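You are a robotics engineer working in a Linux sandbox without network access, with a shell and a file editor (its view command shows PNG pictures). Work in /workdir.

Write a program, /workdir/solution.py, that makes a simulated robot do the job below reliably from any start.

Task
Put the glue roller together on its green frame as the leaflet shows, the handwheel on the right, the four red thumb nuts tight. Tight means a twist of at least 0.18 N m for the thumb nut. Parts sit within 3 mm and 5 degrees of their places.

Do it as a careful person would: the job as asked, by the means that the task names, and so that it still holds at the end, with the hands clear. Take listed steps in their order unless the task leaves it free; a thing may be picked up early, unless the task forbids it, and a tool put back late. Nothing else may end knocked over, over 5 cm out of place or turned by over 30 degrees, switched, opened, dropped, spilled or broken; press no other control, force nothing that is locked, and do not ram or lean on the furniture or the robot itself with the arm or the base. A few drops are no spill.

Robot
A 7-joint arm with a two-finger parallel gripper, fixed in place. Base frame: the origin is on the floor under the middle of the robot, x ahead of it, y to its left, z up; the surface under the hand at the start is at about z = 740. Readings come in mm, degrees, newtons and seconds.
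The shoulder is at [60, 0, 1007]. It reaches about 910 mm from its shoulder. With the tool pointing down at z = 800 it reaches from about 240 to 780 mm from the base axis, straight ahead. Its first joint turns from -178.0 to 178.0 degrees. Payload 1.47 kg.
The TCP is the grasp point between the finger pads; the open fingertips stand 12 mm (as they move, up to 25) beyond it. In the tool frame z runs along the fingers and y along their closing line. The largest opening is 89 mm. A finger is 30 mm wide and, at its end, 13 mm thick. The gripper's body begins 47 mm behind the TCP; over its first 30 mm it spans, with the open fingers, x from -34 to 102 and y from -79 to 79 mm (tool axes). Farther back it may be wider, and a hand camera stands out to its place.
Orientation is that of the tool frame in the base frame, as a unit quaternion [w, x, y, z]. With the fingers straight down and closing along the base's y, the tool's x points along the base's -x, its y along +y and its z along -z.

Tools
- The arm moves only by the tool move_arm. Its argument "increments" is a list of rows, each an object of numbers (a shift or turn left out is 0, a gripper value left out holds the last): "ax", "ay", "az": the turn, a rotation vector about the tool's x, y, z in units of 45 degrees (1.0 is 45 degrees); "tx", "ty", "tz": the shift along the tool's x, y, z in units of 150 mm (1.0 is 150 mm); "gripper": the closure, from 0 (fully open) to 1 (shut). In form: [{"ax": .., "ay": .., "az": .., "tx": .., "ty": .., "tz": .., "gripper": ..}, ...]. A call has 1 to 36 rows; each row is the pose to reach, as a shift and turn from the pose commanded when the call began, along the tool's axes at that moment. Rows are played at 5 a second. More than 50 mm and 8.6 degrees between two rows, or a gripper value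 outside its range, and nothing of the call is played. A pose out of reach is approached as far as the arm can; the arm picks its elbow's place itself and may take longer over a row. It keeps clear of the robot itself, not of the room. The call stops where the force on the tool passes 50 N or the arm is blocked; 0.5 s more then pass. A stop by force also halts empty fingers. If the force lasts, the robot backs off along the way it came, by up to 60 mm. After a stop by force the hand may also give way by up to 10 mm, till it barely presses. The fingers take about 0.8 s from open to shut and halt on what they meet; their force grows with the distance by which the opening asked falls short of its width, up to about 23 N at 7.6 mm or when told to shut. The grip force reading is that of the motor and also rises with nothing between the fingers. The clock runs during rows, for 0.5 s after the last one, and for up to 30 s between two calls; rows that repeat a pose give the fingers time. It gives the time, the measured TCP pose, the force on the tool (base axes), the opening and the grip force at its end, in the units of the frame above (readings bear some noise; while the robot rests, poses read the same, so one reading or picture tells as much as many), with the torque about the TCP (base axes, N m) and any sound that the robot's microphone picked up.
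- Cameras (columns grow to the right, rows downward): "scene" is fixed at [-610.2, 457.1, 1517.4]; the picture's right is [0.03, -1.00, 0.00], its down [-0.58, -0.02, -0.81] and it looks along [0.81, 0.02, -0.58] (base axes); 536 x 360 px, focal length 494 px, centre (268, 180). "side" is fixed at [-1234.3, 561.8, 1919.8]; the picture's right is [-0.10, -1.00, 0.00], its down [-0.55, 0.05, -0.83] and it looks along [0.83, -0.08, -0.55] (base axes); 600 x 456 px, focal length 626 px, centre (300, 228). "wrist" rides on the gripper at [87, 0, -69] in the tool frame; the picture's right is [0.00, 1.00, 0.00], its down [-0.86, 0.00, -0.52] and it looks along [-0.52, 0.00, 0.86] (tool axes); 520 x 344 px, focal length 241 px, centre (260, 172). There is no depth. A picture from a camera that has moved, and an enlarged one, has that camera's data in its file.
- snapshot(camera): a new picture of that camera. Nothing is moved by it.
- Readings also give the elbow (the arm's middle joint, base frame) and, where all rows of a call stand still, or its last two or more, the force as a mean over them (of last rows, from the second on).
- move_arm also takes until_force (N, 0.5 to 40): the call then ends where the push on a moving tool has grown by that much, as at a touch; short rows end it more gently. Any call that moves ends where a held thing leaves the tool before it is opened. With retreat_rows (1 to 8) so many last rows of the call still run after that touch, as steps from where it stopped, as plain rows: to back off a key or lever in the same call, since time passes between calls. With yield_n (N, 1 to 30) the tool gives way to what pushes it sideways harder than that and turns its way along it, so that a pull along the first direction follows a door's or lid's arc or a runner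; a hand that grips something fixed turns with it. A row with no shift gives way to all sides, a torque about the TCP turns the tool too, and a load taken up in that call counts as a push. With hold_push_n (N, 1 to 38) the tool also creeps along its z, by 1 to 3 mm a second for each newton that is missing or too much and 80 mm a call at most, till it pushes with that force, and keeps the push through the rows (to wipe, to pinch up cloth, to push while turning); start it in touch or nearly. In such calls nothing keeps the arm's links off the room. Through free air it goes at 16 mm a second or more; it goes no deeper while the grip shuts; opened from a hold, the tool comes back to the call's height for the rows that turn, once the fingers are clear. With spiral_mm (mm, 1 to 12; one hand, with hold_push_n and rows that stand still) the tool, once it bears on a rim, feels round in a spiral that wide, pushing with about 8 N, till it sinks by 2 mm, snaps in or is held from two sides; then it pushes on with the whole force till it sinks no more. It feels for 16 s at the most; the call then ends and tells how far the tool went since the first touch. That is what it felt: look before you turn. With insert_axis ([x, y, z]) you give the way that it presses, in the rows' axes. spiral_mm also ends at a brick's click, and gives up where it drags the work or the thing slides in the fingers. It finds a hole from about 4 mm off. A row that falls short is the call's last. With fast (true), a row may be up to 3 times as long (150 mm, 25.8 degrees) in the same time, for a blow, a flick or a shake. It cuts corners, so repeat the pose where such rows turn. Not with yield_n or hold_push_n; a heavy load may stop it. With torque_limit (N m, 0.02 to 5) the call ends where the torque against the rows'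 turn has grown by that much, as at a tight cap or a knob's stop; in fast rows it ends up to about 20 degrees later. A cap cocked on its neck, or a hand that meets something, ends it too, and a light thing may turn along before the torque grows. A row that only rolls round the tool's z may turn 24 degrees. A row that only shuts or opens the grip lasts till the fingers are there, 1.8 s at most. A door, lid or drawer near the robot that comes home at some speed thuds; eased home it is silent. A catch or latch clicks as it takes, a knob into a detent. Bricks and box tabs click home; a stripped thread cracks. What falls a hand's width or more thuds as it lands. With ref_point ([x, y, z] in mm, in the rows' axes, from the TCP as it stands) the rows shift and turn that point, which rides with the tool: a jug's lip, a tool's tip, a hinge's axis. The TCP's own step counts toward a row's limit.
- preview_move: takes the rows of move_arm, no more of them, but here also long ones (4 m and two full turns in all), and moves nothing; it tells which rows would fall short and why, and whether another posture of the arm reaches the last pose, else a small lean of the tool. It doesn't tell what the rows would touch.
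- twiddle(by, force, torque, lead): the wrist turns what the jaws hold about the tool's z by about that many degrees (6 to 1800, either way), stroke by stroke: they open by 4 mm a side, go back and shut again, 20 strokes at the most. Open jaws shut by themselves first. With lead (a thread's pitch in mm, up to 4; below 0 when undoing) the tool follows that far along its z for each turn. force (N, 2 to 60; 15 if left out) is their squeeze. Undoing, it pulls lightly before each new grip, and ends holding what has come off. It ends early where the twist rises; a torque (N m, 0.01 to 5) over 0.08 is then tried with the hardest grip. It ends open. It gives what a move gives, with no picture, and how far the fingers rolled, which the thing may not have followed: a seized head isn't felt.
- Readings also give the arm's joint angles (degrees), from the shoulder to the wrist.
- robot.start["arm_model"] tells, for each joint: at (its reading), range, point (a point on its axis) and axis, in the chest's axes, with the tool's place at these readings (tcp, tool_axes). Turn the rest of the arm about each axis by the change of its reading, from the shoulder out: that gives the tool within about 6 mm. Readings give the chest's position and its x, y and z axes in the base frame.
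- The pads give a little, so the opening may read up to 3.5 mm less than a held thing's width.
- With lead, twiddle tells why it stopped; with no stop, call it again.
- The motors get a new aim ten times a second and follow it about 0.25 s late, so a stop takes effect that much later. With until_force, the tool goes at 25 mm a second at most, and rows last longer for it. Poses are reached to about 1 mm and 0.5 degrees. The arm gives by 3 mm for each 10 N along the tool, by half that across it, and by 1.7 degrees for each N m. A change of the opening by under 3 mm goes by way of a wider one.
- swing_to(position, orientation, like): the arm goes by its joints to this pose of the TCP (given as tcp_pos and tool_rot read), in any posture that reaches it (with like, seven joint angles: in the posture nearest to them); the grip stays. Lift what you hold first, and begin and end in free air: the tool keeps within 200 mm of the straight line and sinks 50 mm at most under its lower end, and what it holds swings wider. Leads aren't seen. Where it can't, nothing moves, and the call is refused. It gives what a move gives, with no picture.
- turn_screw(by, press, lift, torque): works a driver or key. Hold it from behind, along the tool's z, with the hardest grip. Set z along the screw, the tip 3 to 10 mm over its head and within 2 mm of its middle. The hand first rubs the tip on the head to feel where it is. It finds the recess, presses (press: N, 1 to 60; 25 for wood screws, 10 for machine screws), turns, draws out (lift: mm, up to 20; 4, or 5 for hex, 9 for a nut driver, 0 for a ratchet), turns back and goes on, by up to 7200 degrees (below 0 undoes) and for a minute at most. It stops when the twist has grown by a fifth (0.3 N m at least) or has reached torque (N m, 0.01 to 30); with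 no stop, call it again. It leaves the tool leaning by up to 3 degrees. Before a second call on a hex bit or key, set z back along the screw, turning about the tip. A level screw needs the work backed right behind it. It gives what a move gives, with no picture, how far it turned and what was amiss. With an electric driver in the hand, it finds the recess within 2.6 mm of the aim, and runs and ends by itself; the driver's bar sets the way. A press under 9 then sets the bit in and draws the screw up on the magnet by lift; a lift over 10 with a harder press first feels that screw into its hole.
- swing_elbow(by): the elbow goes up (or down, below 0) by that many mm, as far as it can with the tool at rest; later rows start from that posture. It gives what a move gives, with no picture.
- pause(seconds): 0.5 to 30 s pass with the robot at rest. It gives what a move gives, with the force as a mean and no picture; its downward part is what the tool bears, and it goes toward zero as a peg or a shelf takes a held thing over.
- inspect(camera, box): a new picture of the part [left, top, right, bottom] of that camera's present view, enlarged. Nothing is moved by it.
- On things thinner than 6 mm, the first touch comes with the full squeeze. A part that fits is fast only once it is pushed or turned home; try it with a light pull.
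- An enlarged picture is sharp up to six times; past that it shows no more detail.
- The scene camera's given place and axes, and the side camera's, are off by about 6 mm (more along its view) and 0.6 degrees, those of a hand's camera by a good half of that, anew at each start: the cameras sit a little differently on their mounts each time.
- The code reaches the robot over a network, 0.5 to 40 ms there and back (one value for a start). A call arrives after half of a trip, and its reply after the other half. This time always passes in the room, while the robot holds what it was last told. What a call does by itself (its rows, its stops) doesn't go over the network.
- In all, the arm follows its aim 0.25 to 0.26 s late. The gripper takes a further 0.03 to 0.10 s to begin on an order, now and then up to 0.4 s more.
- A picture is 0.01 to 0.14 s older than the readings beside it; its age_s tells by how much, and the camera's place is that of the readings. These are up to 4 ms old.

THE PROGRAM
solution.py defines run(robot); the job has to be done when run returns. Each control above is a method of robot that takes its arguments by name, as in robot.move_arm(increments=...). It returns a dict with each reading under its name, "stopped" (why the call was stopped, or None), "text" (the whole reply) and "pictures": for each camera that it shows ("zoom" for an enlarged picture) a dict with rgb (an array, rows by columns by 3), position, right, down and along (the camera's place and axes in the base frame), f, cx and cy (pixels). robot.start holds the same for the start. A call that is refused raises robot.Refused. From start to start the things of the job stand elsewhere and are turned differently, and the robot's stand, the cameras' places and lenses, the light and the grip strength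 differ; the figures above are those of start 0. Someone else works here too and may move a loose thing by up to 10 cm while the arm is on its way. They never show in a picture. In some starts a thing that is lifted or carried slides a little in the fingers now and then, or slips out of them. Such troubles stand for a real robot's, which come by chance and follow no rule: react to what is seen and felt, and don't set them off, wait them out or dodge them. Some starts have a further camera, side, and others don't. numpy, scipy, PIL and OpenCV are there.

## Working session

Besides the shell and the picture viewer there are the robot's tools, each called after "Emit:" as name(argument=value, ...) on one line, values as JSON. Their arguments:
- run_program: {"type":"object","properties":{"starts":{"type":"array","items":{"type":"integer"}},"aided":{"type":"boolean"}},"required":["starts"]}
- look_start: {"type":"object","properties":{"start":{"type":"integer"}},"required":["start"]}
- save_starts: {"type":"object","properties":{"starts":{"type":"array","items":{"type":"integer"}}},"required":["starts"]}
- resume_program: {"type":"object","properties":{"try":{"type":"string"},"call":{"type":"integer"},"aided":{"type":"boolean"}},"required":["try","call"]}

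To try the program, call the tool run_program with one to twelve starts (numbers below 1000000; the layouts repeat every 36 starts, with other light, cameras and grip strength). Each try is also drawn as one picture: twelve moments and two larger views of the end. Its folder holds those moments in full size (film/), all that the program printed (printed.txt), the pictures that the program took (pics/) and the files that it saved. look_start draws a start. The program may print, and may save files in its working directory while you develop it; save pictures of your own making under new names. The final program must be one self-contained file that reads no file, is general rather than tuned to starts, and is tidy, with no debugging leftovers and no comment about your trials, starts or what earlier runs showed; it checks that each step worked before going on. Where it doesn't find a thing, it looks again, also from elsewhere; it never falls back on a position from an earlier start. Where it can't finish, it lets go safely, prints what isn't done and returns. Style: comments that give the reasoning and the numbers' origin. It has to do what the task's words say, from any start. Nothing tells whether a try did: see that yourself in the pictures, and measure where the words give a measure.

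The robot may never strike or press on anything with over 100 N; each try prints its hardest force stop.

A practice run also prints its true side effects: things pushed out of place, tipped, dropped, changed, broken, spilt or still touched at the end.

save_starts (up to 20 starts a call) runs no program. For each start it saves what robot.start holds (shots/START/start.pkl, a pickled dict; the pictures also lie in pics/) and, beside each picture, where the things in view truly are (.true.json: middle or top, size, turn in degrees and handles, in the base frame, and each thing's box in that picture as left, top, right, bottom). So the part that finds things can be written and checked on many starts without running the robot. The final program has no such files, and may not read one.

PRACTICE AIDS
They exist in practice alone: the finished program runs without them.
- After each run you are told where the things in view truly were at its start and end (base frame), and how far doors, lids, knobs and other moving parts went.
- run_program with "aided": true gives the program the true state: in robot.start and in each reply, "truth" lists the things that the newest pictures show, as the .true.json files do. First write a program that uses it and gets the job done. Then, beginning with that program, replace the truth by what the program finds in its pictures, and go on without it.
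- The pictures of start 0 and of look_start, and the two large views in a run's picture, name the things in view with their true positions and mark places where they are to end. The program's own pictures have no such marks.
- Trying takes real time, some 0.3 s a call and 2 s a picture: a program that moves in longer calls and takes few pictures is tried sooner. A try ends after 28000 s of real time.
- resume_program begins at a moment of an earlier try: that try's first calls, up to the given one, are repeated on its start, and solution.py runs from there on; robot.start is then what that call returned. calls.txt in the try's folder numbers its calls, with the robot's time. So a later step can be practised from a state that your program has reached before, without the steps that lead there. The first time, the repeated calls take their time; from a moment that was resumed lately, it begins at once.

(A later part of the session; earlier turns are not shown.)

```bash
cd /workdir && cat src/30_vision.py
```

```text
# ---------------------------------------------------------------- pictures

BENCH_RGB = np.array([100., 124., 157.])  # the bench's blue when grey things look grey
DIRECTIONS = 8                            # of edges, over half a turn


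def ramp(x, zero, one):
    return np.clip((x - zero) / (one - zero), 0, 1)


def colour_share(rgb, colour):
    """0 to 1: how well balanced colours fit a paint. Ratios of the channels
    hold in shade and glare; brightness only parts black from metal."""
    r, g, b = np.moveaxis(np.log(rgb + 6), -1, 0)
    warm, yellow, light = r - g, g - b, rgb.mean(-1)
    grey = ramp(warm + yellow, -.3, -.2) * ramp(warm + yellow, .42, .3) * ramp(warm - yellow, -.2, -.12)
    return {
        "bench": lambda: (ramp(warm + yellow, -.2, -.3) * ramp(warm + yellow, -.9, -.75)
                          * ramp(yellow, -.08, -.14) * ramp(light, 25, 40)),
        "green": lambda: ramp(warm, -.06, -.12) * ramp(yellow, -.14, -.07),
        "red": lambda: ramp(warm - yellow, .3, .5),
        "orange": lambda: ramp(warm, .25, .4) * ramp(yellow, .13, .25),
        "brass": lambda: ramp(yellow, .25, .45) * ramp(yellow - 1.6 * warm, 0, .15),
        "wood": lambda: ramp(yellow, .15, .25) * ramp(warm, .08, .15) * ramp(warm, .6, .5),
        "metal": lambda: grey * ramp(light, 45, 70),
        "steel": lambda: grey * ramp(light, 20, 40),
        "black": lambda: np.maximum(grey * ramp(light, 125, 95), ramp(light, 70, 58) * ramp(yellow, .25, .1)),
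    }[colour]()


class View:
    """One picture, with the camera's pose and colours balanced on the bench."""

    def __init__(self, picture, mount=np.eye(4), fingers=None, balance=None):
        u, _, vt = np.linalg.svd(np.c_[picture["right"], picture["down"], picture["along"]])
        self.given = pose(picture["position"])
        self.given[:3, :3] = u @ vt
        self.T = self.given @ mount
        self.f = picture["f"]
        self.centre = np.array([picture["cx"], picture["cy"]]) - .5
        self.fingers = [fingers] if fingers else []
        rgb = picture["rgb"].astype(np.float32)
        self.size = np.array(rgb.shape[1::-1])
        self.balance = self._balance(rgb, balance)
        self.rgb = (rgb * self.balance).astype(np.float32)

    @staticmethod
    def _balance(rgb, known):
        """The gains that give the bench its proper blue. In a wide picture it is the
        bluest area; in a close one it is told by the gains known from a wide one."""
        pixels = rgb[::3, ::3].reshape(-1, 3)
        lit = pixels[pixels[:, 2] > 50]
        if known is None:
            known = BENCH_RGB / np.median(lit[np.argsort(lit[:, 0] / lit[:, 2])[:len(lit) // 14]], axis=0)
        r, g, b = (lit * known).T
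        blue = lit[(b > 1.3 * r) & (b > 1.14 * g) & (b < 2.15 * r) & (g > 1.07 * r)]
        return known if len(blue) < .04 * len(pixels) else BENCH_RGB / np.median(blue, axis=0)

    @property
    def eye(self):
        return self.T[:3, 3]

    def project(self, points):
        q = (points - self.eye) @ self.T[:3, :3]
        return q[..., :2] / np.maximum(q[..., 2:], 1) * self.f + self.centre

    def rays(self, uv):
        uv = (np.asarray(uv, float) - self.centre) / self.f
        rays = np.concatenate([uv, np.ones_like(uv[..., :1])], -1) @ self.T[:3, :3].T
        return rays / norm(rays, axis=-1, keepdims=True)

    def on_level(self, uv, z):
        """Where the rays through these pixels meet the height z."""
        rays = self.rays(uv)
        return self.eye + rays * (z - self.eye[2]) / np.minimum(rays[..., 2:], -.15)

    def pixel(self, point):
        """The size of a pixel at that point, in mm."""
        return (point - self.eye) @ self.T[:3, 2] / self.f

    def shows(self, points, others=()):
        uv = self.project(points)
        clear = ((uv > 3) & (uv < self.size - 4)).all(1)
        for shape, T in self.fingers + list(others):
            if clear.any() and self._may_hide(shape, T, points[clear]):
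                back = inv(T)
                clear[clear] = ~shape.hides(place(back, self.eye), place(back, points[clear]))
        return clear

    def _may_hide(self, shape, T, points):
        a, b = self.project(place(T, shape.corners)), self.project(points)
        return (a.min(0) < b.max(0)).all() and (b.min(0) < a.max(0)).all()

    def sample(self, uv):
        uv = np.asarray(uv, np.float32)
        return cv2.remap(self.rgb, uv[..., 0], uv[..., 1], cv2.INTER_LINEAR, borderMode=cv2.BORDER_REPLICATE)

    def match_edges(self, shape, T, reach, others, most):
        """For the shape's visible edge points: the point's number, the edge's
        normal in the picture, the offset along it to the likeliest edge, its
        contrast, and whether the edge is sure to show (on the outline, or
        round a face that is turned up)."""
        eye = place(inv(T), self.eye)
        i = shape.edges_seen(eye, most)
        points = place(T, shape.points[i])
        uv = self.project(points)
        tangent = self.project(points + shape.tangents[i] @ T[:3, :3].T) - uv
        length = norm(tangent, axis=1)
        keep = self.shows(points, others) & (length * self.pixel(T[:3, 3]) > .25)  # not seen end on
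        if keep.sum() < 8:
            return None
        i, uv, tangent = i[keep], uv[keep], tangent[keep] / length[keep, None]
        normal = tangent[:, ::-1] * [1, -1]
        steps = np.arange(-int(2 * reach) - 5, int(2 * reach) + 6) / 2
        line = uv[:, None] + steps[:, None] * normal[:, None]
        profile = sum(self.sample(line + k * tangent[:, None]) for k in (-1.5, 0, 1.5)) / 3
        slope = 2 * norm(gaussian_filter1d(profile, 1.4, axis=1, order=1, mode="nearest"), axis=2)
        left, mid, right, steps = slope[:, :-2], slope[:, 1:-1], slope[:, 2:], steps[1:-1]
        peak = (mid >= left) & (mid > right) & (np.abs(steps) <= reach)
        best = np.arange(len(uv)), np.argmax(peak * mid / (mid + 8) * np.exp(-(steps / reach) ** 2), axis=1)
        a, b, c = left[best], mid[best], right[best]
        offset = steps[best[1]] + np.clip((a - c) / np.minimum(a - 2 * b + c, -1e-6), -1, 1) / 4
        f1, f2 = [(n[i] * (eye - shape.points[i])).sum(1) > 0 for n in (shape.n1, shape.n2)]
        upper = np.maximum(shape.n1[i] @ T[2, :3], shape.n2[i] @ T[2, :3]) > .7
        return i, normal, offset, b * peak[best], (f1 != f2) | upper & ~shape.groove[i]

    def silhouettes(self, bodies):
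        mask = np.zeros(self.size[::-1], np.uint8)
        for shape, T in bodies:
            for solid in shape.solids:
                corners = self.project(place(T, solid.corners)).round().astype(np.int32)
                cv2.fillConvexPoly(mask, cv2.convexHull(corners), 1)
        return mask

    def level_map(self, z, cell):
        """The picture laid flat on the height z: the first cell's place, each
        cell's pixel, its colour, whether it shows, and edge strength by direction."""
        corners = self.on_level(np.array([[0, 0], [0, 1], [1, 0], [1, 1]]) * self.size, z)[:, :2]
        low = np.maximum(corners.min(0), self.eye[:2] - 600)
        high = np.minimum(corners.max(0), self.eye[:2] + 600)
        x, y = np.meshgrid(*[np.arange(a, b, cell) for a, b in zip(low, high)])
        uv = self.project(np.dstack([x, y, np.full_like(x, z)])).astype(np.float32)
        valid = cv2.remap(1 - self.silhouettes(self.fingers), uv, None, cv2.INTER_NEAREST) > 0
        rgb = cv2.GaussianBlur(self.sample(uv), (0, 0), .7)
        gx, gy = [cv2.Sobel(rgb, -1, *d, scale=1 / 8) for d in ((1, 0), (0, 1))]
        change = [np.sqrt((gx * np.float32(c) + gy * np.float32(s)) ** 2 @ np.ones(3, np.float32))
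                  for c, s in ring((0, 0), 1, 2 * DIRECTIONS)[:DIRECTIONS]]
        edges = []
        for k in range(DIRECTIONS):  # a picture changes across an edge, not along it
            e = np.maximum(change[k - DIRECTIONS // 2] - 1.5 * change[k], 0) * valid
            edges.append(cv2.GaussianBlur(e / (e + 5), (0, 0), .8))
        return low, uv, rgb, valid, np.array(edges)


# ---------------------------------------------------------------- fitting models

BLOOM = .4  # mm by which an outline may look stouter or slimmer than it is
# How far a pose may be from its first guess: mm along and degrees about x, y, z.
STANDING = (20, 20, .05, .05, .05, 20)
TUMBLED = (20, 20, 15, 12, 12, 20)
GUIDED = (3, 3, 5, 3, 3, 3)


def remount(views, mount):
    for view in views:
        view.T = view.given @ mount


def fit(shape, T, views, reaches, spread=STANDING, others=(), axes=np.eye(3), mount=None):
    """Moves a shape until its edges lie on those in the pictures, searching
    less far (mm) each round. With a mount, the camera's seat on the hand is
    fitted too and returned as well. Glare and rounded corners make a thing
    look a little stouter or slimmer; lest that be taken for a change of
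    distance, it is an unknown of its own, the first."""
    spread = np.r_[BLOOM, spread, [] if mount is None else [3, 3, 3, .4, .4, .4]]
    scale = np.r_[1, np.resize([1, 1, 1, *[np.pi / 180] * 3], len(spread) - 1)]
    total = np.zeros(len(spread))
    for reach in reaches:
        middle = place(T, shape.middle)
        slopes, misses, weights, widths = [], [], [], []
        for view in views:
            pixels = np.clip(reach / max(view.pixel(middle), .01), 2, 30)
            found = view.match_edges(shape, T, pixels, others, 450)
            if found is None:
                continue
            i, normal, offset, contrast, _ = found
            points = place(T, shape.points[i])
            q = (points - view.eye) @ view.T[:3, :3]
            g = np.c_[normal, -(normal * q[:, :2]).sum(1) / q[:, 2]] * view.f / q[:, 2:]
            h = g @ view.T[:3, :3].T
            stouter = (h @ T[:3, :3] * shape.outward[i]).sum(1)
            slope = np.c_[stouter, h @ axes, np.cross(points - middle, h) @ axes, -g, -np.cross(q, g)]
            slopes.append(slope[:, :len(spread)] * scale)
            misses.append(offset)
            # Neighbouring points err alike: a picture counts as about 100 good ones.
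            weights.append(contrast / (contrast + 6) * (contrast > 1) * min(1, 100 / len(q)))
            widths.append(np.full(len(q), pixels / 3))
        if not slopes:
            break
        J, miss, weight, width = map(np.concatenate, (slopes, misses, weights, widths))
        step = np.zeros(len(spread))
        for _ in range(6):
            w = weight / (1 + ((miss - J @ step) / width) ** 2) ** 2 / np.maximum(width, 1)
            step = np.linalg.solve(J.T @ (J * w[:, None]) + np.diag(spread ** -2.),
                                   J.T @ (w * miss) - total / spread ** 2)
        total[1:] += step[1:]
        T = about(middle, pose(axes @ step[1:4], axes @ step[4:7])) @ T
        if mount is not None:
            mount = mount @ pose(step[7:10], step[10:])
            remount(views, mount)
    return T if mount is None else (T, mount)


def slack(view):
    """In pixels: the camera's aim is known to about 0.17 degrees."""
    return max(1., .003 * view.f)


def edges_found(shape, T, views, others=(), most=450):
    """For the edge points that are sure to show: how well each is found in
    its picture (0 to 1), and along which of the shape's axes its edge runs."""
    found, ways = [], []
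    for view in views:
        if matches := view.match_edges(shape, T, 2.5 * slack(view), others, most):
            i, _, offset, contrast, sure = matches
            found += list((ramp(np.abs(offset) / slack(view), 1.5, .6) * ramp(contrast, 1, 3))[sure])
            ways += list(np.abs(shape.tangents[i[sure]]).argmax(1))
    return np.array(found), np.array(ways, int)


def evidence(shape, T, views, others=()):
    """Edge points found, less those missed. Of two poses that both fit well,
    this prefers the one that explains more of the pictures."""
    return np.sum(2 * edges_found(shape, T, views, others, 5000)[0] - 1)


def outline_share(shape, T, views, others=()):
    """A bar's short ends count for more than their length, or it could slide along itself."""
    found, ways = edges_found(shape, T, views, others)
    return np.average(found, weights=np.bincount(ways)[ways] ** -.6) if len(found) else 0


def agreement(kind, T, views, others=()):
    """0 to 1: the share of a thing's outline found in the pictures, times the
    share of its surface that has its colour. None if too little of it shows."""
    shape, paint, shown = kind.shape, [], []
    skin = some(shape.skin, 200)
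    for view in views:
        eye = place(inv(T), view.eye)
        front = skin[~shape.hides(eye, skin)]
        shown.append(view.shows(place(T, front), others).sum() / max(len(front), 1))
        # Colour is read well inside the outline, where nothing else is in front.
        inner = cv2.findNonZero(cv2.erode(view.silhouettes([(shape, T)]), np.ones((int(2 * slack(view) + 1) | 1,) * 2)))
        if inner is not None:
            uv = some(inner, 150).reshape(-1, 2)
            rays = view.rays(uv)
            depth = shape.first_hit(eye, rays @ T[:3, :3])
            col, row = uv[view.shows(view.eye + rays * depth[:, None], others)].T
            paint += list(colour_share(view.rgb[row, col], kind.colour))
    if not paint or max(shown) < .2:
        return None
    # Bright paints are dark on their shaded sides, but black is dark all over.
    too_little, enough = (.4, .8) if kind.colour == "black" else (.1, .55)
    return outline_share(shape, T, views, others) * ramp(np.mean(paint), too_little, enough)


def presence(kind, T, view, others):
    """0 to 1: whether a known thing is still there. In a single picture
    glare may spoil its colour, so a clear outline also counts."""
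    match = agreement(kind, T, [view], others)
    return 1 if match is None else max(match, outline_share(kind.shape, T, [view], others) - .35)


def guesses(kind, view, level, allowed, known, most=4):
    """Likely poses of a thing that stands as it is laid out, at any allowed place and
    heading in one picture from above. `known` masks the pixels of things already found."""
    shape, rest, above = kind.shape, pose((0, 0, kind.rest)), np.array([0, 1, 5000.])
    points = place(rest, shape.points)
    radius = norm(points[:, :2], axis=1).max()
    cell = 1. if radius < 55 else 2.
    low, uv, rgb, valid, edges = view.level_map(level, cell)
    known = cv2.remap(known, uv, None, cv2.INTER_NEAREST) > 0
    # Parts lie on the wooden rests, so what they cover may well be wood.
    paint = np.where(known, np.float32(.5 * (kind.colour == "wood")), colour_share(rgb, kind.colour)) * valid

    i = shape.edges_seen(above, 10000)
    upward, tangent = np.maximum(shape.n1[i, 2], shape.n2[i, 2]) > .3, shape.tangents[i]
    keep = np.flatnonzero((upward | shape.round[i]) & (np.abs(tangent[:, 2]) < .7))
    keep = keep[np.linspace(0, len(keep) - 1, 70).astype(int)]
    rim, rim_angle = points[i][keep], np.degrees(np.arctan2(tangent[keep, 1], tangent[keep, 0]))
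    top = shape.skin[~shape.hides(above, shape.skin)]
    top = place(rest, top[np.linspace(0, len(top) - 1, 24).astype(int)]) * [.85, .85, 1]

    # Only places that have the thing's colour about them are tried.
    height = np.median(top[:, 2])
    eye_height = view.eye[2] - level
    row, col = 2 * np.argwhere(cv2.blur(paint, (11, 11))[::2, ::2] > .4).T
    spots = (low + np.c_[col, row] * cell - view.eye[:2]) * (1 - height / eye_height)
    spots = spots[allowed(spots + view.eye[:2])].astype(np.float32)

    def shown_at(spots, model):
        flat = (spots[:, None] + model[:, :2]) * (eye_height / (eye_height - model[:, 2:])) + view.eye[:2]
        col, row = np.moveaxis(np.round((flat - low) / cell).astype(int), -1, 0)
        return np.clip(row, 0, len(paint) - 1), np.clip(col, 0, paint.shape[1] - 1)

    found = []
    headings = int(np.radians(kind.period) * radius / (2.5 * cell)) + 1
    for heading in np.linspace(0, kind.period, headings, endpoint=False):
        turn = spin(2, heading)
        share = paint[shown_at(spots, place(turn, top))].mean(1)
        near = np.flatnonzero(share > .4)
        direction = np.round((rim_angle + heading) * DIRECTIONS / 180).astype(int) % DIRECTIONS
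        score = edges[(direction, *shown_at(spots[near], place(turn, rim)))].mean(1)
        score *= ramp(share[near], 0, .7)
        found += [(score[k], heading, spots[near[k]] + view.eye[:2]) for k in np.argsort(-score)[:30]]
    best = []
    for score, heading, spot in sorted(found, key=lambda f: -f[0]):
        if score < .12 or len(best) == most:
            break
        if all(norm(spot - T[:2, 3]) > 15 for _, T in best):
            best.append((score, pose((*spot, level), (0, 0, heading)) @ rest))
    return best
```

```bash
cd /workdir && cat src/65_survey.py
```

```text
# ---------------------------------------------------------------- finding things

SCAN_HEIGHT = 450    # of the camera: the fingertips then pass 40 over the leaflet
SCAN_STEP = 133      # a third of an enlarged picture, so each place is seen from several sides
LEAFLET_SLOPE, LEAFLET_HEIGHT = 3.3, 295  # it leans back by 17 degrees
GONE, FOUND, GOOD = .25, .55, .8  # agreement with the pictures: true things reach 0.8 to 0.95


def green_spot(view):
    """The score and place of the greenest patch with bench about it, within reach."""
    rgb = cv2.GaussianBlur(view.rgb, (0, 0), .8)
    spots = view.on_level(np.dstack(np.meshgrid(*map(np.arange, view.size))), BENCH_LEVEL + 50)
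    reach = np.abs(norm(spots[..., :2], axis=2) - 620) < 330
    size = 70 * view.f / norm(view.eye - (400, 0, BENCH_LEVEL))
    green = colour_share(rgb, "green") * ramp(rgb.mean(-1), 105, 85) * reach
    score = cv2.GaussianBlur(green, (0, 0), size) * np.minimum(
        cv2.GaussianBlur(colour_share(rgb, "bench"), (0, 0), 2 * size), .3)
    best = np.unravel_index(score.argmax(), score.shape)
    return score[best], spots[best] - 50 * UP


def refine(kind, T, views, others, tilted=False):
    """The pose near T that fits the pictures best, and its agreement with them.
    A middling fit may have caught on a neighbour's edge, so it is tried from beside
    too. The thing keeps its height and tilt, unless freeing them fits better."""
    shape = kind.shape
    views = [v for v in views if v.shows(place(T, [*shape.corners, shape.middle])).any()]

    def attempt(start, spread):
        reaches = (12, 12, 10, 8, 8, 6) * (spread is TUMBLED) + (6, 4, 3, 2, 1.5, 1, 1)
        P = fit(shape, start, views, reaches, spread, others)
        return (agreement(kind, P, views, others) or 0) - (.03 if kind is FEED else .08) * (spread is TUMBLED), P

    tries = [attempt(T, STANDING)]
    for shift in ((0, 6, 0), (0, -6, 0), (6, 0, 0), (-6, 0, 0)):
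        if .4 < best_of(tries)[0] < GOOD:
            tries.append(attempt(T @ pose(shift), STANDING))
    flat = best_of(tries)[1]
    for dz, roll in ((0, 0), (-8, 0), (5, 18), (5, -18)) if tilted else ():
        if best_of(tries)[0] < GOOD or kind is FEED and not dz:  # it often lies aslant on other parts
            tries.append(attempt(raised(flat, dz) @ spin(0, roll), TUMBLED))
    return best_of(tries)


def candidates(world, kind, views):
    """The best fits of a kind to pictures from above, as (agreement, thing)."""
    others, found, tried = world.bodies(), [], []
    parts = world.bodies(*(t for t in world.things if not t.kind.handles and kind.handles))  # a part may lie on a rest
    likely = [g for view in views for g in guesses(kind, view, world.level, world.on_top, view.silhouettes(parts))]
    for _, T in sorted(likely, key=lambda g: -g[0]):
        guess = Thing(kind, T)
        good = [t.middle for match, t in found if match > GOOD]
        if len(good) >= world.lacks(kind) or len(tried) >= 2 * world.lacks(kind) + 4:
            break
        # A place gets up to three tries, from the guesses of different pictures.
        if sum(norm(guess.middle - m) < 20 for m in tried + 3 * good) < 3 and not world.clashes(guess):
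            tried.append(guess.middle)
            match, P = best_of([refine(kind, start, views, others, kind is FEED)
                                for start in (T, T @ spin(2, 180))[:1 + (kind is STEEL)]])
            found.append((match, Thing(kind, P)))
    return found


def search(world, views):
    """Adds the things that the world lacks and these pictures show standing.
    Large things go first, so that small ones aren't seen in their details."""
    for group in ([RUBBER, STEEL, TROUGH, FEED, WIPER], [BRIDGE, SPACER], [BRASS, BLACK, NUT]):
        found = [f for kind in group if world.lacks(kind) for f in candidates(world, kind, views)]
        for match, thing in sorted(found, key=lambda f: -f[0]):
            if match > FOUND and world.lacks(thing.kind) and not world.clashes(thing):
                world.things.append(thing)


def add_rests(world, views):
    """A wooden rest is mostly hidden by its parts, but it must be right under them."""
    for kind, rest in REST_UNDER.items():
        lying = [t.T for t in world.loose() if t.kind is kind and t.T[2, 3] > world.level + kind.rest - 3]
        if lying:
            T = pose((*np.mean(lying, axis=0)[:2, 3], world.level), (0, 0, bearing(lying[0][:, 0])))
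            world.things.append(Thing(rest, T))
    match, rest = best_of(candidates(world, FEED_REST, views))
    if match > FOUND:
        world.things.append(rest)


class Traces:
    """Where pictures show a kind's colour that nothing known accounts for.
    This finds a thing that has fallen, however and on whatever it lies."""

    def __init__(self, world, kind, views, but=None):
        self.world, self.kind, self.others, self.maps = world, kind, world.bodies(but), []
        known = [t for t in [world.frame] + world.things if t is not but]
        for view in views:
            rgb, pixels = cv2.GaussianBlur(view.rgb, (0, 0), 1), np.dstack(np.meshgrid(*map(np.arange, view.size)))
            depth = np.full(pixels.shape[:2], 1e6, np.float32)
            for shape, T in view.fingers + self.others:
                covered = view.silhouettes([(shape, T)]) > 0
                if covered.any():
                    rays = np.array_split(view.rays(pixels[covered]) @ T[:3, :3], covered.sum() // 5000 + 1)
                    hits = np.concatenate([shape.first_hit(place(inv(T), view.eye), some_rays) for some_rays in rays])
                    depth[covered] = np.minimum(depth[covered], hits)
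            # A colour proves nothing where a known thing, the leaflet or the floor may have it.
            on_top = world.on_top(view.on_level(pixels, world.level).reshape(-1, 3)).reshape(depth.shape)
            explained = np.where(on_top, colour_share(rgb, "bench"), depth > 1e5).astype(np.float32)
            for colour in {t.kind.colour for t in known}:
                covered = view.silhouettes([t.body for t in known if t.kind.colour == colour])
                explained = np.maximum(explained, covered * colour_share(rgb, colour))
            share = colour_share(rgb, kind.colour)
            self.maps.append((view, share * (2 - cv2.dilate(explained, np.ones((5, 5)))) - 1, depth))

    def at(self, points, maps):
        """For each point, from -1 (the pictures show something else) through 0 (hidden) to 1."""
        total, count = np.zeros(points.shape[:-1]), np.ones(points.shape[:-1])
        for view, paint, depth in maps:
            uv = view.project(points).round().astype(int)
            inside = np.clip(uv, 0, view.size - 1)
            col, row = np.moveaxis(inside, -1, 0)
            shown = (uv == inside).all(-1) & (norm(points - view.eye, axis=-1) < depth[row, col] + 1)
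            total += shown * paint[row, col]
            count += shown
        return np.where(points[..., 2] < self.world.level - 1, -1, total / count)

    def spots(self, most):
        """The strongest traces just above the bench or whatever stands on it."""
        world, grid = self.world, BENCH_GRID.reshape(-1, 3)
        F, heights = world.frame.T, np.zeros(BENCH_GRID.shape[:2])
        points = place(inv(F), np.vstack([t.skin for t in [world.frame] + world.things]))
        np.maximum.at(heights, cells(points), points[:, 2])
        levels = np.arange(4, heights.max() + 30, 8)
        ceiling = maximum_filter(heights, 9).reshape(-1, 1) + 30
        i, k = np.nonzero(world.on_top(place(F, grid))[:, None] & (levels < ceiling))
        points = place(F, grid[i] + levels[k, None] * UP)
        field = np.zeros((len(grid), len(levels)), np.float32)
        field[i, k] = np.maximum(self.at(points, self.maps), 0)
        blur = (3 + np.median(self.kind.shape.high - self.kind.shape.low) / 6) / CELL
        scores = gaussian_filter(field.reshape(*heights.shape, -1), (blur, blur, .5)).reshape(field.shape)[i, k]
        found = []
        while len(found) < most and scores.max() > .06:
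            found.append(points[scores.argmax()])
            scores[norm((points - found[-1])[:, :2], axis=1) < self.kind.radius + 15] = 0
        return found

    def rough_poses(self, spot, maps, most):
        """Distinct poses near the spot that lie well within the traces: many
        random ones, each improved by ever smaller random steps."""
        kind, rng, tries = self.kind, np.random.default_rng(0), 12 * most
        points = rng.permutation(kind.shape.skin)[:70] - kind.shape.middle
        # The colour should fill the thing, and end a little way outside its box.
        half = (kind.shape.high - kind.shape.low) / 2 + 6
        outside = rng.uniform(-1, 1, (70, 3))
        outside[np.arange(70), np.arange(70) % 3] = rng.choice(SIDES, 70)
        points, weights = np.vstack([points, outside * half]), np.repeat([1 / 70, -.7 / 70], 70)
        turns, spots = Rotation.random(tries, rng).as_matrix(), spot + rng.normal(0, 8, (tries, 3))
        scores = np.full(tries, -2.)
        for size in np.geomspace(1, .08, 150):
            new_turns = Rotation.from_rotvec(rng.normal(0, .3 * size, (tries, 3))).as_matrix() @ turns
            new_spots = spots + rng.normal(0, (3 + kind.radius / 8) * size, (tries, 3))
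            new = self.at(points @ new_turns.transpose(0, 2, 1) + new_spots[:, None], maps) @ weights
            better = new > scores
            turns[better], spots[better], scores[better] = new_turns[better], new_spots[better], new[better]
        found = []
        for i in np.argsort(-scores):
            T = pose(spots[i], Rotation.from_matrix(turns[i]).as_rotvec(degrees=True)) @ pose(-kind.shape.middle)
            T = kind.rolled_upright(T)
            alike = np.array([place(T @ S, kind.shape.corners) for S in kind.symmetries])
            if all(norm(alike - place(P, kind.shape.corners), axis=2).mean(1).min() > 6 for P in found):
                found.append(T)
        return found[:most]

    def best_pose(self, spot, most, believed=None, benefit=1):
        """How much of the pictures the best pose near the spot explains, and that pose.
        Lying flat on the bench has the benefit of the doubt, and so has a believed pose."""
        kind, shape, others, level = self.kind, self.kind.shape, self.others, self.world.level
        maps = sorted((m for m in self.maps if m[0].shows(spot[None])[0]), key=lambda m: norm(m[0].eye - spot))[:4]
        views = [m[0] for m in maps]
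        poses = [] if believed is None else [(believed, benefit)]
        for start in self.rough_poses(spot, maps, most):
            T = kind.rolled_upright(fit(shape, start, views, (10, 8, 8, 6, 5, 4, 3, 2, 1.5, 1, 1), TUMBLED, others))
            poses.append((T, 1))
            flat = kind.squared(T)
            if norm(turn_of(inv(T) @ flat)) < 15 and abs(kind.lowest(T) - level) < 5:
                flat = raised(flat, level - kind.lowest(flat))
                poses.append((fit(shape, flat, views, (4, 3, 2, 1.5, 1, 1), STANDING, others), 1.05))
        scored = []
        for T, weight in poses:
            match = agreement(kind, T, views, others) or 0
            scored.append((weight * max(evidence(shape, T, views, others), 1) * match, T))
        return best_of(scored)


class Surveyor(Hand):
    """Builds up the world from pictures and keeps it up to date."""

    def survey(self):
        self.mount, self.balance = np.eye(4), None
        self.find_frame()
        views = self.scan()
        self.map_leaflet()
        if self.calibrate() < .55:
            raise Trouble("the green frame does not match its pictures")
        remount(views, self.mount)
        self.world.bench[:] = False
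        self.map_bench(views)
        self.map_leaflet()
        search(self.world, views)
        add_rests(self.world, views)

    def overhead(self, spot, heading):
        """The pose that has the camera over the spot and looking down, shifted
        in or out as far as the arm needs to be at ease; None if that takes too much."""
        T = tool_pose((0, 0, 0), heading, (0, 28, 0))
        T[:3, 3] = spot + SCAN_HEIGHT * UP - (T @ CAMERA)[:3, 3]
        inward = (self.arm.shoulder - spot) * [1, 1, 0]
        for d in sorted(range(-200, 260, 20), key=abs):
            shifted = pose(inward / norm(inward) * d) @ T
            stretch, _, behind, _ = self.arm.posture(shifted)
            if self.arm.reaches(shifted) and stretch < .96 and behind < ELBOW_ROOM - 40:
                return shifted
        return None

    def find_frame(self):
        arm = self.arm
        arm.go(raised(arm.aim, max(0, BENCH_LEVEL + 360 - arm.aim[2, 3])))
        arm.untwist()
        for _ in range(3):
            cameras = [name for name in self.robot.start["pictures"] if name != "wrist"]
            spots = [green_spot(View(self.robot.snapshot(camera=name)["pictures"][name])) for name in cameras]
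            for score, spot in sorted(spots, key=lambda s: -s[0]):
                station = self.overhead(spot, bearing(arm.shoulder - spot))
                if score < .03 or station is None:
                    continue
                arm.go(station)
                view = self.shoot(spot, 1)
                for _, T in guesses(FRAME, view, BENCH_LEVEL, lambda p: norm(p - spot[:2], axis=1) < 300,
                                    view.silhouettes([])):
                    match, T = refine(FRAME, T, [view], ())
                    if match > .3:
                        self.world, self.balance = World(Thing(FRAME, T)), view.balance
                        self.map_bench([view])
                        return
            # The arm itself may hide the frame: draw it in toward its base and look again.
            inward = pose((arm.shoulder - arm.aim[:3, 3]) * [.25, .25, 0]) @ arm.aim
            if arm.reaches(inward):
                arm.go(inward)
        raise Failure("the green frame is nowhere to be seen")

    def map_bench(self, views):
        """Marks where the bench's blue shows; its extent gives the top's edges."""
        world = self.world
        for view in views:
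            uv = view.project(place(world.frame.T, BENCH_GRID))
            world.bench |= ((uv > 0) & (uv < view.size - 1)).all(-1) & (colour_share(view.sample(uv), "bench") > .5)
        solid = cv2.morphologyEx(world.bench.astype(np.uint8), cv2.MORPH_OPEN, np.ones((3, 3)))
        if not solid.any():
            raise Trouble("no bench is to be seen round the frame")
        columns, rows = solid.sum(0), solid.sum(1)
        xs, ys = BENCH_GRID[0, columns > columns.max() / 4, 0], BENCH_GRID[rows > rows.max() / 4, 0, 1]
        world.top = np.array([[xs.min(), xs.max()], [ys.min(), ys.max()]])
        # The bench may stand against a wall at its back and ends, 25 mm off.
        F = world.frame.T
        world.walls = [(sign * F[:3, axis], sign * (F[:3, axis] @ F[:3, 3] + world.top[axis, end]) + 22)
                       for axis, end, sign in ((0, 0, -1), (0, 1, 1), (1, 1, 1))]

    def scan(self, around=0, extent=np.inf):
        """Pictures of the bench from above, both ways from that x of the frame's."""
        world, views = self.world, []
        F = world.frame.T
        for way in SIDES:
            for x in itertools.count(around + SCAN_STEP * (way > 0), way * SCAN_STEP):
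                (left, right), (near, far) = world.top
                if abs(x - around) > extent or not left < x + way * 20 < right:
                    break
                x = np.clip(x, left + 120, right - 120)
                station = self.overhead(place(F, (x, .65 * near + .35 * far, 0)), bearing(-F[:3, 1]))
                if station is None:
                    break
                self.travel(station)
                self.open_wide()
                pair = [self.shoot(place(F, (x, near + share * (far - near), 0)), 2.2) for share in (.24, .78)]
                self.map_bench(pair)
                views += pair
        return views

    def map_leaflet(self):
        """The leaflet is what covers a long stretch of the bench's back."""
        xs, ys = BENCH_GRID[0, :, 0], BENCH_GRID[:, 0, 1]
        (left, right), (_, far) = self.world.top
        rows = np.flatnonzero(ys < far - 8)[::-1]
        front = median_filter(ys[rows][self.world.bench[rows].argmax(0)], 31)
        covered = binary_opening((front < far - 50) & (xs > left) & (xs < right), np.ones(40))
        self.world.leaflet = np.where(covered, front, 1e4)
        self.world.clutter = place(self.world.frame.T, np.reshape(
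            [(x, y + z / LEAFLET_SLOPE, z) for x, y in zip(xs[covered], front[covered])
             for z in [*range(0, LEAFLET_HEIGHT, 6), LEAFLET_HEIGHT]], (-1, 3)))

    def calibrate(self):
        """Fits the frame, and with it the camera's true seat on the hand, to
        views from several sides. Views from near and far tell a shift of the
        camera from a turn. Returns how well the frame agrees with them."""
        frame, views = self.world.frame, []
        toward = bearing(self.arm.shoulder - frame.middle)
        whole, left, right = (0, -15, 70), (-85, 0, 144), (85, 0, 144)
        far = [(whole, 0, 85, 330), (whole, -115, 55, 330), (whole, 0, 58, 330), (whole, 115, 55, 330)]
        near = [(right, 115, 60, 190), (left, 115, 60, 190), (left, -70, 60, 190), (right, -70, 60, 190)]
        for shots, rough in ((far, (24, 24, 20, 20, 16, 16, 12, 10)), (near, ())):
            for target, side, elevation, distance in shots:
                target = place(frame.T, target)
                options = [T for T in self.stations(target, elevation, distance, 0)
                           if self.world.space().free(self.boxes(), T, 15)]
                if options:
                    self.travel(min(options, key=lambda T: abs(wrap(heading_and_lean(T)[0] - toward - side))))
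                    views.append(self.shoot(target, 1.5))
            tries = []
            # The camera may sit a centimetre off; from there the fit can catch on the wrong edges.
            for shift in 7 * np.vstack([np.zeros(3), np.eye(3), -np.eye(3)]):
                if best_of(tries)[0] < GOOD - .1:
                    remount(views, self.mount @ pose(shift))
                    T, mount = fit(FRAME.shape, frame.T, views, rough + (8, 6, 5, 4, 3, 2, 2, 1.5, 1, 1),
                                   (20, 20, 10, .05, .05, 20), mount=self.mount @ pose(shift))
                    tries.append((agreement(FRAME, T, views) or 0, (T, mount)))
            match, (frame.T, self.mount) = best_of(tries)
            note('calibrated', match, len(tries), d6(self.mount), self.world.level)
        # The pictures tell the height to about 2 mm. Within that, the given one is the better.
        if abs(self.world.level - BENCH_LEVEL) < 3:
            frame.T, self.mount = fit(FRAME.shape, raised(frame.T, BENCH_LEVEL - self.world.level), views,
                                      (4, 3, 2, 1.5, 1, 1), (20, 20, .01, .05, .05, 20), mount=self.mount)
            note('levelled', agreement(FRAME, frame.T, views), d6(self.mount), self.world.level)
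        return match

    def check_around(self, target):
        """Looks whether the loose things round one are still where they were."""
        world, view = self.world, self.shoot(target.middle, 1)
        gone = []
        for thing in world.loose(target):
            others = world.bodies(thing)
            if norm((thing.middle - target.middle)[:2]) < 200 and view.shows(thing.skin, others).mean() > .6:
                seen = fit(thing.kind.shape, thing.T, [view], (3, 2), (2, 2, .1, .1, .1, 2), others)
                if presence(thing.kind, seen, view, others) < GONE:
                    note('gone', thing.kind.name); keep(view, [thing.body], 'gone', others)
                    gone.append(thing)
        if gone:
            raise Lost(gone, f"the {gone[0].kind.name} is no longer where it was seen")

    def examine(self, thing, least=GOOD - .1):
        """Measures where a thing lies from close by, from above and at a slant."""
        world, kind, others = self.world, thing.kind, self.world.bodies(thing)
        points = thing.skin
        if thing.strayed:  # its place is known only roughly
            points = np.vstack([points + (x, y, 0) for x, y in ring((0, 0), 12, 4)])
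        views = [self.look_at(points, 85, thing)]
        views.append(self.look_at(points, 58, thing, views))
        match, T = refine(kind, thing.T, views, others, tilted=True)
        if thing.strayed or match < GOOD:
            views.append(self.look_at(points, 55, thing, views))
            record('stray', self, thing, views)
            _, T = Traces(world, kind, views, thing).best_pose(
                thing.middle, 30, refine(kind, T, views, others)[1], 1.05 if thing.strayed else 1.25)
            match = agreement(kind, T, views, others) or 0
        note('examined', kind.name, d6(inv(thing.T) @ T), match, len(views), d6(inv(world.frame.T) @ T), kind.turns(T)); keep(views[1], [(thing.kind.shape, T)], 'examine', others)
        if match < least:
            raise Lost([thing], f"the {kind.name} is not where it was seen")
        thing.T = raised(T, max(world.level - kind.lowest(T), 0))
        thing.examined, thing.strayed = True, False
        if kind is FEED:  # small parts may peep out from under it
            search(world, views[:1])

    def find(self, kinds, near, fallen=True):
        """Looks for things of these kinds round a spot, then all over the bench, then again
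        from other places: each time for standing ones first, then for any trace of their colour."""
        world, x = self.world, place(inv(self.world.frame.T), near)[0]
        allowed = {kind: world.lacks(kind) - n for kind, n in Counter(kinds).items()}
        rounds = (x, SCAN_STEP + 1, 1, GOOD - .1), (x, np.inf, 2, GOOD - .1), (x + SCAN_STEP / 2, np.inf, 4, FOUND)
        for around, extent, looks, least in rounds[:2 + fallen]:
            views, known = self.scan(around, extent), list(world.things)
            record('scan', self, kinds, views)
            search(world, views)
            for thing in world.loose(*known) if fallen else ():
                self.confirm(thing, least)
            for kind, n in allowed.items():
                if fallen and world.lacks(kind) > n:
                    traces = Traces(world, kind, views)
                    suspects = sorted((traces.best_pose(spot, 8) for spot in traces.spots(6)), key=lambda s: -s[0])
                    note('suspects', [(round(m), d6(inv(world.frame.T) @ T)[:3]) for m, T in suspects])
                    for _, T in suspects[:looks]:
                        if world.lacks(kind) > n:
                            world.things.append(Thing(kind, T))
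                            self.confirm(world.things[-1], least)
            if all(world.lacks(kind) <= n for kind, n in allowed.items()):
                return

    def confirm(self, thing, least):
        """Keeps a supposed thing in the world only if a close look bears it out."""
        thing.strayed = True
        try:
            self.examine(thing, least)
        except Lost:
            return self.world.things.remove(thing)
        for other in self.world.touching(thing, 3):  # it may have pushed these
            other.examined, other.strayed = False, True
```

```bash
cd /workdir && cat src/60_hand.py src/40_arm.py
```

```text
# ---------------------------------------------------------------- travelling and looking

class Hand:
    """The gripper with its camera: gets about among the things and looks at them."""

    def __init__(self, robot):
        self.robot, self.arm = robot, Arm(robot)
        self.world = None
        self.held = None         # the thing in the fingers,
        self.hold = None         # its pose in the tool's axes,
        self.width = None        # and its width between the pads
        self.mount = np.eye(4)   # the camera's true seat, from the given one
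        self.balance = None      # of its colours, from a wide picture of the bench

    def boxes(self):
        boxes = hand_boxes(round(self.arm.gap))
        if self.held is None:
            return boxes
        corners = place(self.hold, self.held.kind.shape.corners)
        return np.vstack([boxes, [np.c_[corners.min(0), corners.max(0)]]])

    def aloft(self, T):
        """The pose raised, if need be, till the hand and its load are at cruising height."""
        lowest = place(T, self.boxes()[:, [0, 1, 2], Space.CORNERS].reshape(-1, 3))[:, 2].min()
        return raised(T, max(self.world.level + CRUISE - lowest, 0))

    def way_out(self, T, space):
        """From T straight up as far as need be or the arm reaches, then in
        toward the robot until there is room to turn at cruising height."""
        arm, top = self.arm, self.aloft(T)
        up = raised(T, max([z for z in np.linspace(0, (top - T)[2, 3], 20) if arm.reaches(raised(T, z))], default=0))
        turning = np.array([spans(125, 125, (self.world.level + CRUISE - top[2, 3], 300))])
        for _ in range(20):
            if arm.posture(top).stretch < .97 and space.free(turning, pose(top[:3, 3]), 5):
                break
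            top = arm.drawn_in(top, 15)
        return [up, top]

    def way_across(self, start, end):
        """A leaning hand swings its wrist about as it turns, which may overstretch the
        arm or straighten the wrist. Then it crosses nearer the robot, or more upright."""
        arm = self.arm

        def eased(T, inward, share):
            heading, lean = heading_and_lean(T)
            T = self.aloft(tool_pose(T[:3, 3], heading, share * lean))
            return arm.drawn_in(T, inward * (arm.posture(T).stretch > .7))

        ways = []
        for inward, share in sorted(itertools.product(range(0, 200, 20), (1, .5, 0)), key=lambda p: p[0] - 150 * p[1]):
            way = [start, eased(start, inward, share), eased(end, inward, share), end]
            path = [T for a, b in zip(way, way[1:]) for T in arm.line(a, b, 30, 8)]
            ways.append((np.count_nonzero(~arm.turns_freely(np.array(path))), way[1:3]))
            if not ways[-1][0]:
                break
        return min(ways, key=lambda way: way[0])[1]

    def travel(self, goal):
        """To a pose that is free from above: directly if the way is clear, else over the top.
        A load stays low for as long as it can, lest it bounce far if it falls."""
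        arm, space = self.arm, self.world.space(self.held)

        def clear(T, margin=10):
            return arm.turns_freely(T) and space.free(self.boxes(), T, margin) and arm.clears(T, space)

        route = []
        if not all(map(clear, arm.line(arm.aim, goal, 15, 8))):
            level = arm.line(arm.aim, raised(goal, (arm.aim - goal)[2, 3]), 15, 8) if self.held else []
            low = list(itertools.takewhile(lambda T: clear(T, 20) and arm.turns_freely(self.aloft(T)), level))[3:][-1:]
            out, back = self.way_out((low or [arm.aim])[0], space), self.way_out(goal, space)[::-1]
            route = low + out + self.way_across(out[-1], back[0]) + back
        for T in route + [goal]:
            if norm((T - arm.aim)[:3, 3]) > 1.5 or norm(turn_of(inv(T) @ arm.aim)) > 1:
                arm.go(T)
                if T[2, 3] > self.world.level + CRUISE:
                    arm.raise_elbow()

    def unwind(self):
        """When the upper arm has passed by the upright, joints 1 and 3 may be left turned
        against each other, near their limits. With it upright they turn back on the spot."""
        arm = self.arm
        if abs(arm.reply["joint angles"][2]) < 75 and not arm.cramped:
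            return
        ahead = across(self.world.frame.middle - arm.shoulder, UP)
        over = arm.shoulder + (self.world.level + CRUISE + 130 - arm.shoulder[2]) * UP
        T = min((tool_pose(over + ahead * r, bearing(ahead) + 180) for r in range(300, 600, 10)),
                key=lambda T: abs(arm.posture(T).behind))
        try:
            self.travel(T)
        except Trouble:  # a joint at its limit may leave all of the way to the swing, which sinks by up to 50 mm
            if not arm.cramped or (self.aloft(arm.at) - arm.at)[2, 3] > 0:
                raise
        arm.swing_to(T)

    def open_wide(self):
        if self.arm.closure and self.held is None:
            self.arm.fingers(OPENING)

    def shoot(self, points, zoom=None):
        """A picture by the hand's camera, centred on the points and enlarged to hold them."""
        size = np.array([520, 344])
        q = place(inv(self.arm.at @ CAMERA), np.atleast_2d(points))
        uv = np.clip(q[:, :2] / np.maximum(q[:, 2:], 20) * FOCAL + size / 2, 0, size)
        zoom = zoom or np.clip((size / (np.ptp(uv, axis=0) + 30)).min(), 1, 5)
        half = size / 2 / zoom
        at = np.clip((uv.min(0) + uv.max(0)) / 2, half, size - half)
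        reply = self.robot.inspect(camera="wrist", box=[float(v) for v in (*at - half, *at + half)])
        fingers = fingers_shape(round(self.arm.gap)), self.arm.at
        return View(reply["pictures"]["zoom"], self.mount, fingers, self.balance)

    def stations(self, target, elevation, distance, above_centre=12):
        """Reachable tool poses, all round, whose camera sees the target from
        that elevation; a little above the picture's centre is clear of the fingers."""
        found = []
        for heading in range(0, 360, 15):
            T = tool_pose((0, 0, 0), heading, (0, elevation - above_centre - 58.8, 0))
            camera = T @ CAMERA @ spin(0, above_centre)
            T[:3, 3] = target - camera[:3, 2] * distance - camera[:3, 3]
            if self.arm.reaches(T) and self.arm.turns_freely(T):
                found.append(T)
        return found

    def look_at(self, points, elevation, but=None, unlike=()):
        """Goes where most of these points show, from another side than the
        views `unlike`, and takes an enlarged picture."""
        world, target = self.world, (points.min(0) + points.max(0)) / 2
        space, others = world.space(self.held), world.bodies(but, self.held)
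        sample = some(points, 30)
        nearest = 170 + .8 * norm(np.ptp(points, axis=0))

        def merit(T):
            eye = (T @ CAMERA)[:3, 3]
            ray = (eye - target) / norm(eye - target)
            hidden = np.zeros(len(sample), bool)
            for shape, P in others:
                if norm((P[:3, 3] - target)[:2]) < 280:
                    hidden |= shape.hides(place(inv(P), eye), place(inv(P), sample))
            alike = max([ray @ (v.eye - target) / norm(v.eye - target) for v in unlike], default=0)
            twist = self.arm.posture(T).twist
            effort = abs(twist - self.arm.reply["joint angles"][6]) / 1500 + (twist / 400) ** 2
            return -3 * hidden.mean() - 2 * max(alike - .8, 0) - effort - norm(eye - target) / 1500

        for lowered in range(elevation, 20, -15):  # far things can only be seen at a slant
            found = [T for distance in (nearest, nearest + 70, nearest + 160)
                     for T in self.stations(target, lowered, distance)
                     if space.free(hand_boxes(0, OPENING / 2), T, 15) and self.arm.clears(T, space)]
            if found:
                self.travel(max(found, key=merit))
                self.open_wide()
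                return self.shoot(np.vstack([points + d for d in 12 * np.vstack([np.eye(3), -np.eye(3)])]))
        raise Lost([but], "the camera can get to no place from which to look")


# ---------------------------------------------------------------- the arm

DOWN = pose(turn=(0, 180, 0))  # tool pointing down, its camera looking along +x
TWIST_LIMIT = 150              # of the last joint's 175; the rest is for the elbow's own choice
LEAST_BEND = 26                # of the wrist, whose joint reads 11 less; nearly straight, it may flip over
FOREARM_ROOM = 80              # the wrist's housing reaches 71 mm from its middle
ELBOW_ROOM = 160               # behind the shoulder: the robot's stand is that wide, a wall may be next


Posture = namedtuple("Posture", "stretch twist behind bend")


def dot(a, b):
    return (a * b).sum(-1, keepdims=True)


def across(v, axis):
    """The direction of what is left of v square to the axis."""
    v = v - dot(v, axis) * axis / dot(axis, axis)
    return v / np.sqrt(dot(v, v) + 1e-12)


def heading_and_lean(T):
    """Splits a tool pose into a turn about the vertical and a lean after it."""
    q = Rotation.from_matrix((T @ DOWN)[:3, :3]).as_quat()
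    heading = np.degrees(2 * np.arctan2(q[2], q[3]))
    return heading, turn_of(spin(2, -heading) @ T @ DOWN)


def tool_pose(position, heading, lean=(0, 0, 0)):
    return pose(position, (0, 0, heading)) @ pose(turn=lean) @ DOWN


class Arm:
    """Moves the tool along straight lines and keeps track of its aim."""

    def __init__(self, robot):
        self.robot = robot
        self.closure = 0.0
        self.cramped = False  # a move fell short with nothing in its way
        self.read(robot.start)
        self.aim, self.moves = self.at.copy(), 1
        model = robot.start["arm_model"]
        joints, tcp = np.array(model["point"]), np.array(model["tcp"])
        along = np.array(model["tool_axes"])[2]
        self.shoulder = joints[1] + robot.start["chest position"]
        self.span = norm(joints[3] - joints[1]) + norm(joints[5] - joints[3])
        self.hand_length = (tcp - joints[5]) @ along
        self.wrist_offset = norm(np.cross(tcp - joints[5], along))

    def read(self, reply):
        self.reply = reply
        w, x, y, z = reply["tool_rot"]
        self.at = pose(reply["tcp_pos"], Rotation.from_quat([x, y, z, w]).as_rotvec(degrees=True))
        self.gap = reply["finger_gap"]
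        self.force = np.array(reply.get("mean force", reply["contact_force"]))
        return reply

    def skeleton(self, T):
        """At a tool pose, or at each of many, with the elbow on top: where wrist
        and elbow are from the shoulder, and the way from the wrist to the tool's axis."""
        z = T[..., :3, 2]
        hand = T[..., :3, 3] - self.hand_length * z - self.shoulder
        out = across(hand, z)
        # The wrist's offset lies in the plane of forearm and tool axis, and
        # the forearm depends on it in turn: a few rounds settle both.
        for _ in range(4):
            wrist = hand - self.wrist_offset * out
            bend = np.sqrt(np.maximum(self.span ** 2 - dot(wrist, wrist), 0)) / 2
            elbow = .46 * wrist + across(UP, wrist) * bend  # the upper arm is 46 % of the span
            out = across(wrist - elbow, z)
        return wrist, elbow, out

    def posture(self, T):
        """How far the arm is stretched there (1 is straight), the last joint's angle,
        how far the elbow stands out behind the shoulder, and the wrist's bend."""
        wrist, elbow, out = self.skeleton(T)
        twist = -np.degrees(np.arctan2(dot(out, T[..., :3, 1]), dot(out, T[..., :3, 0])))
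        bend = np.degrees(np.arctan2(dot(wrist - elbow, out), dot(wrist - elbow, T[..., :3, 2])))
        behind = -dot(elbow, across(wrist, UP))
        return Posture(norm(wrist, axis=-1) / self.span, twist[..., 0], behind[..., 0], bend[..., 0])

    def clears(self, T, space):
        """Whether wrist and forearm are free at a tool pose; they come low when the tool leans outward."""
        wrist, elbow, _ = self.skeleton(T)
        crown = T[:3, 3] - self.hand_length * T[:3, 2]  # of the wrist, on the tool's axis
        wrists = [self.shoulder + wrist]
        if self.posture(T).bend < LEAST_BEND + 10:  # nearly straight, the wrist may as well hang under that axis
            wrists.append(crown - self.wrist_offset * across(UP, T[:3, 2]))
        return (all(offset - crown @ normal > FOREARM_ROOM for normal, offset in space.walls)
                and all(space.distance_to_line(w, self.shoulder + elbow) > FOREARM_ROOM for w in wrists))

    def reaches(self, T, ease=0):
        """With ease 1, the limits are those for poses that are only passed through."""
        stretch, twist, behind, bend = self.posture(T)
        return ((.3 < stretch) & (stretch < .985 + .005 * ease) & (np.abs(twist) < TWIST_LIMIT + 12 * ease)
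                & (behind < ELBOW_ROOM + 10 * ease) & (bend > 10))

    def turns_freely(self, T):
        return self.reaches(T, ease=1) & (self.posture(T).bend > LEAST_BEND)

    def drawn_in(self, T, by):
        """The pose shifted level toward the shoulder."""
        return pose(by * across(self.shoulder - T[:3, 3], UP)) @ T

    def play(self, path, **options):
        """One move_arm call through these poses; returns why it stopped, if it did."""
        rows = []
        for T in path:
            step = inv(self.aim) @ T
            values = [*step[:3, 3] / 150, *turn_of(step) / 45, self.closure]
            rows.append(dict(zip(("tx", "ty", "tz", "ax", "ay", "az", "gripper"), map(float, values))))
        length = norm(path[-1][:3, 3] - self.aim[:3, 3])
        stopped = self.read(self.robot.move_arm(increments=rows, **options))["stopped"]
        miss = inv(path[-1]) @ self.at
        if stopped or norm(miss[:3, 3]) > 6 or norm(turn_of(miss)) > 2:
            self.lose_aim()
        elif length > 1 and norm(self.force) < 4:
            # Each move lands about half a millimetre from its aim, at random:
            # a running mean of the misses tells where the aim really is. After
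            # a long move, along axes known to 0.2 degrees, the reading tells more.
            self.moves += 1
            share = max(1 / self.moves, .15)
            self.aim = path[-1] @ pose(miss[:3, 3] * np.clip(length / 400, share, 1), turn_of(miss) * share)
        else:
            self.aim = path[-1]
        return stopped

    def lose_aim(self):
        self.aim, self.moves = self.at.copy(), 1

    def line(self, start, goal, stride, swing):
        """Poses on the way to the goal, turning the way round that the last joint allows."""
        (h0, lean0), (h1, lean1) = heading_and_lean(start), heading_and_lean(goal)
        shift, short = goal[:3, 3] - start[:3, 3], wrap(h1 - h0)

        def along(turn, n):
            return [tool_pose(start[:3, 3] + shift * s, h0 + turn * s, lean0 + (lean1 - lean0) * s)
                    for s in np.arange(1, n + 1) / n]

        def wraps(turn):
            return np.abs(np.diff(self.posture(np.array([start] + along(turn, 12))).twist)).max() > 180

        turn = next((t for t in (short, short - 360, short + 360) if not wraps(t)), short)
        return along(turn, int(max(norm(shift) / stride, (abs(turn) + norm(lean1 - lean0)) / swing)) + 1)

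    def move(self, goal, stride=40, swing=8, **options):
        """Goes to the goal in a line; returns why it stopped short, if it did."""
        most = 20 if stride > 5 else 33  # under half a turn to a call keeps the rows' rotation vectors unambiguous
        rows_left = np.inf
        while len(path := self.line(self.aim, goal, stride, swing)) < rows_left:
            rows_left = len(path)
            stopped = self.play(path[:most] + [path[:most][-1]] * 3, **options)
            if stopped or rows_left <= most:
                return stopped
        self.cramped = True
        return "no headway"

    def go(self, goal, **options):
        """A move through free air, which has to arrive."""
        for _ in range(3):
            stopped = self.move(goal, **options)
            # An arm that lags while its elbow shifts is told as blocked too, but by nothing.
            if stopped and not ("blocked;" in stopped and norm(self.force) < 8):
                raise Trouble(f"the arm was stopped: {stopped}")
            if norm(self.at[:3, 3] - goal[:3, 3]) < 3 and norm(turn_of(inv(goal) @ self.at)) < 1.5:
                return
            self.lose_aim()
        self.cramped = norm(self.force) < 8
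        raise Trouble("the arm fell short of a pose")

    def elbow_aside(self):
        wrist = self.at[:3, 3] - self.hand_length * self.at[:3, 2] - self.shoulder
        return abs(np.cross(UP, wrist) @ (self.reply["elbow"] - self.shoulder)) / norm(wrist[:2])

    def raise_elbow(self):
        """Left to itself the elbow drifts to the side, toward the room."""
        if self.elbow_aside() > 70:
            self.read(self.robot.swing_elbow(by=100))
            self.lose_aim()

    def untwist(self):
        """Rolls the tool to the middle of the last joint's range, from where it can turn either way."""
        twist = self.reply["joint angles"][6]
        self.play([self.aim @ spin(2, -twist * min(k / 22, 1)) for k in range(1, 26)])
        self.raise_elbow()

    def swing_to(self, T):
        """Goes by the joints to a pose with the tool straight down, and all of the arm in one plane."""
        x, y, z, w = Rotation.from_matrix(T[:3, :3]).as_quat()
        like = [float(bearing(T[:3, 3] - self.shoulder)), 0, 0, 90, 0, 90, float(self.posture(T).twist)]
        self.read(self.robot.swing_to(position=T[:3, 3].tolist(), orientation=[w, x, y, z], like=like))
        self.cramped = False
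        self.lose_aim()

    def fingers(self, gap):
        self.closure = float(np.clip(1 - gap / OPENING, 0, 1))
        self.play([self.aim] * 5)

    def holds(self, width):
        """Whether the opening fits that width. The pads give a little, but empty they shut."""
        return -min(2.5, width / 2) < self.gap - width < 2.5

    def twiddle(self, **options):
        stopped = self.read(self.robot.twiddle(**options))["stopped"]
        self.lose_aim()
        return stopped
```

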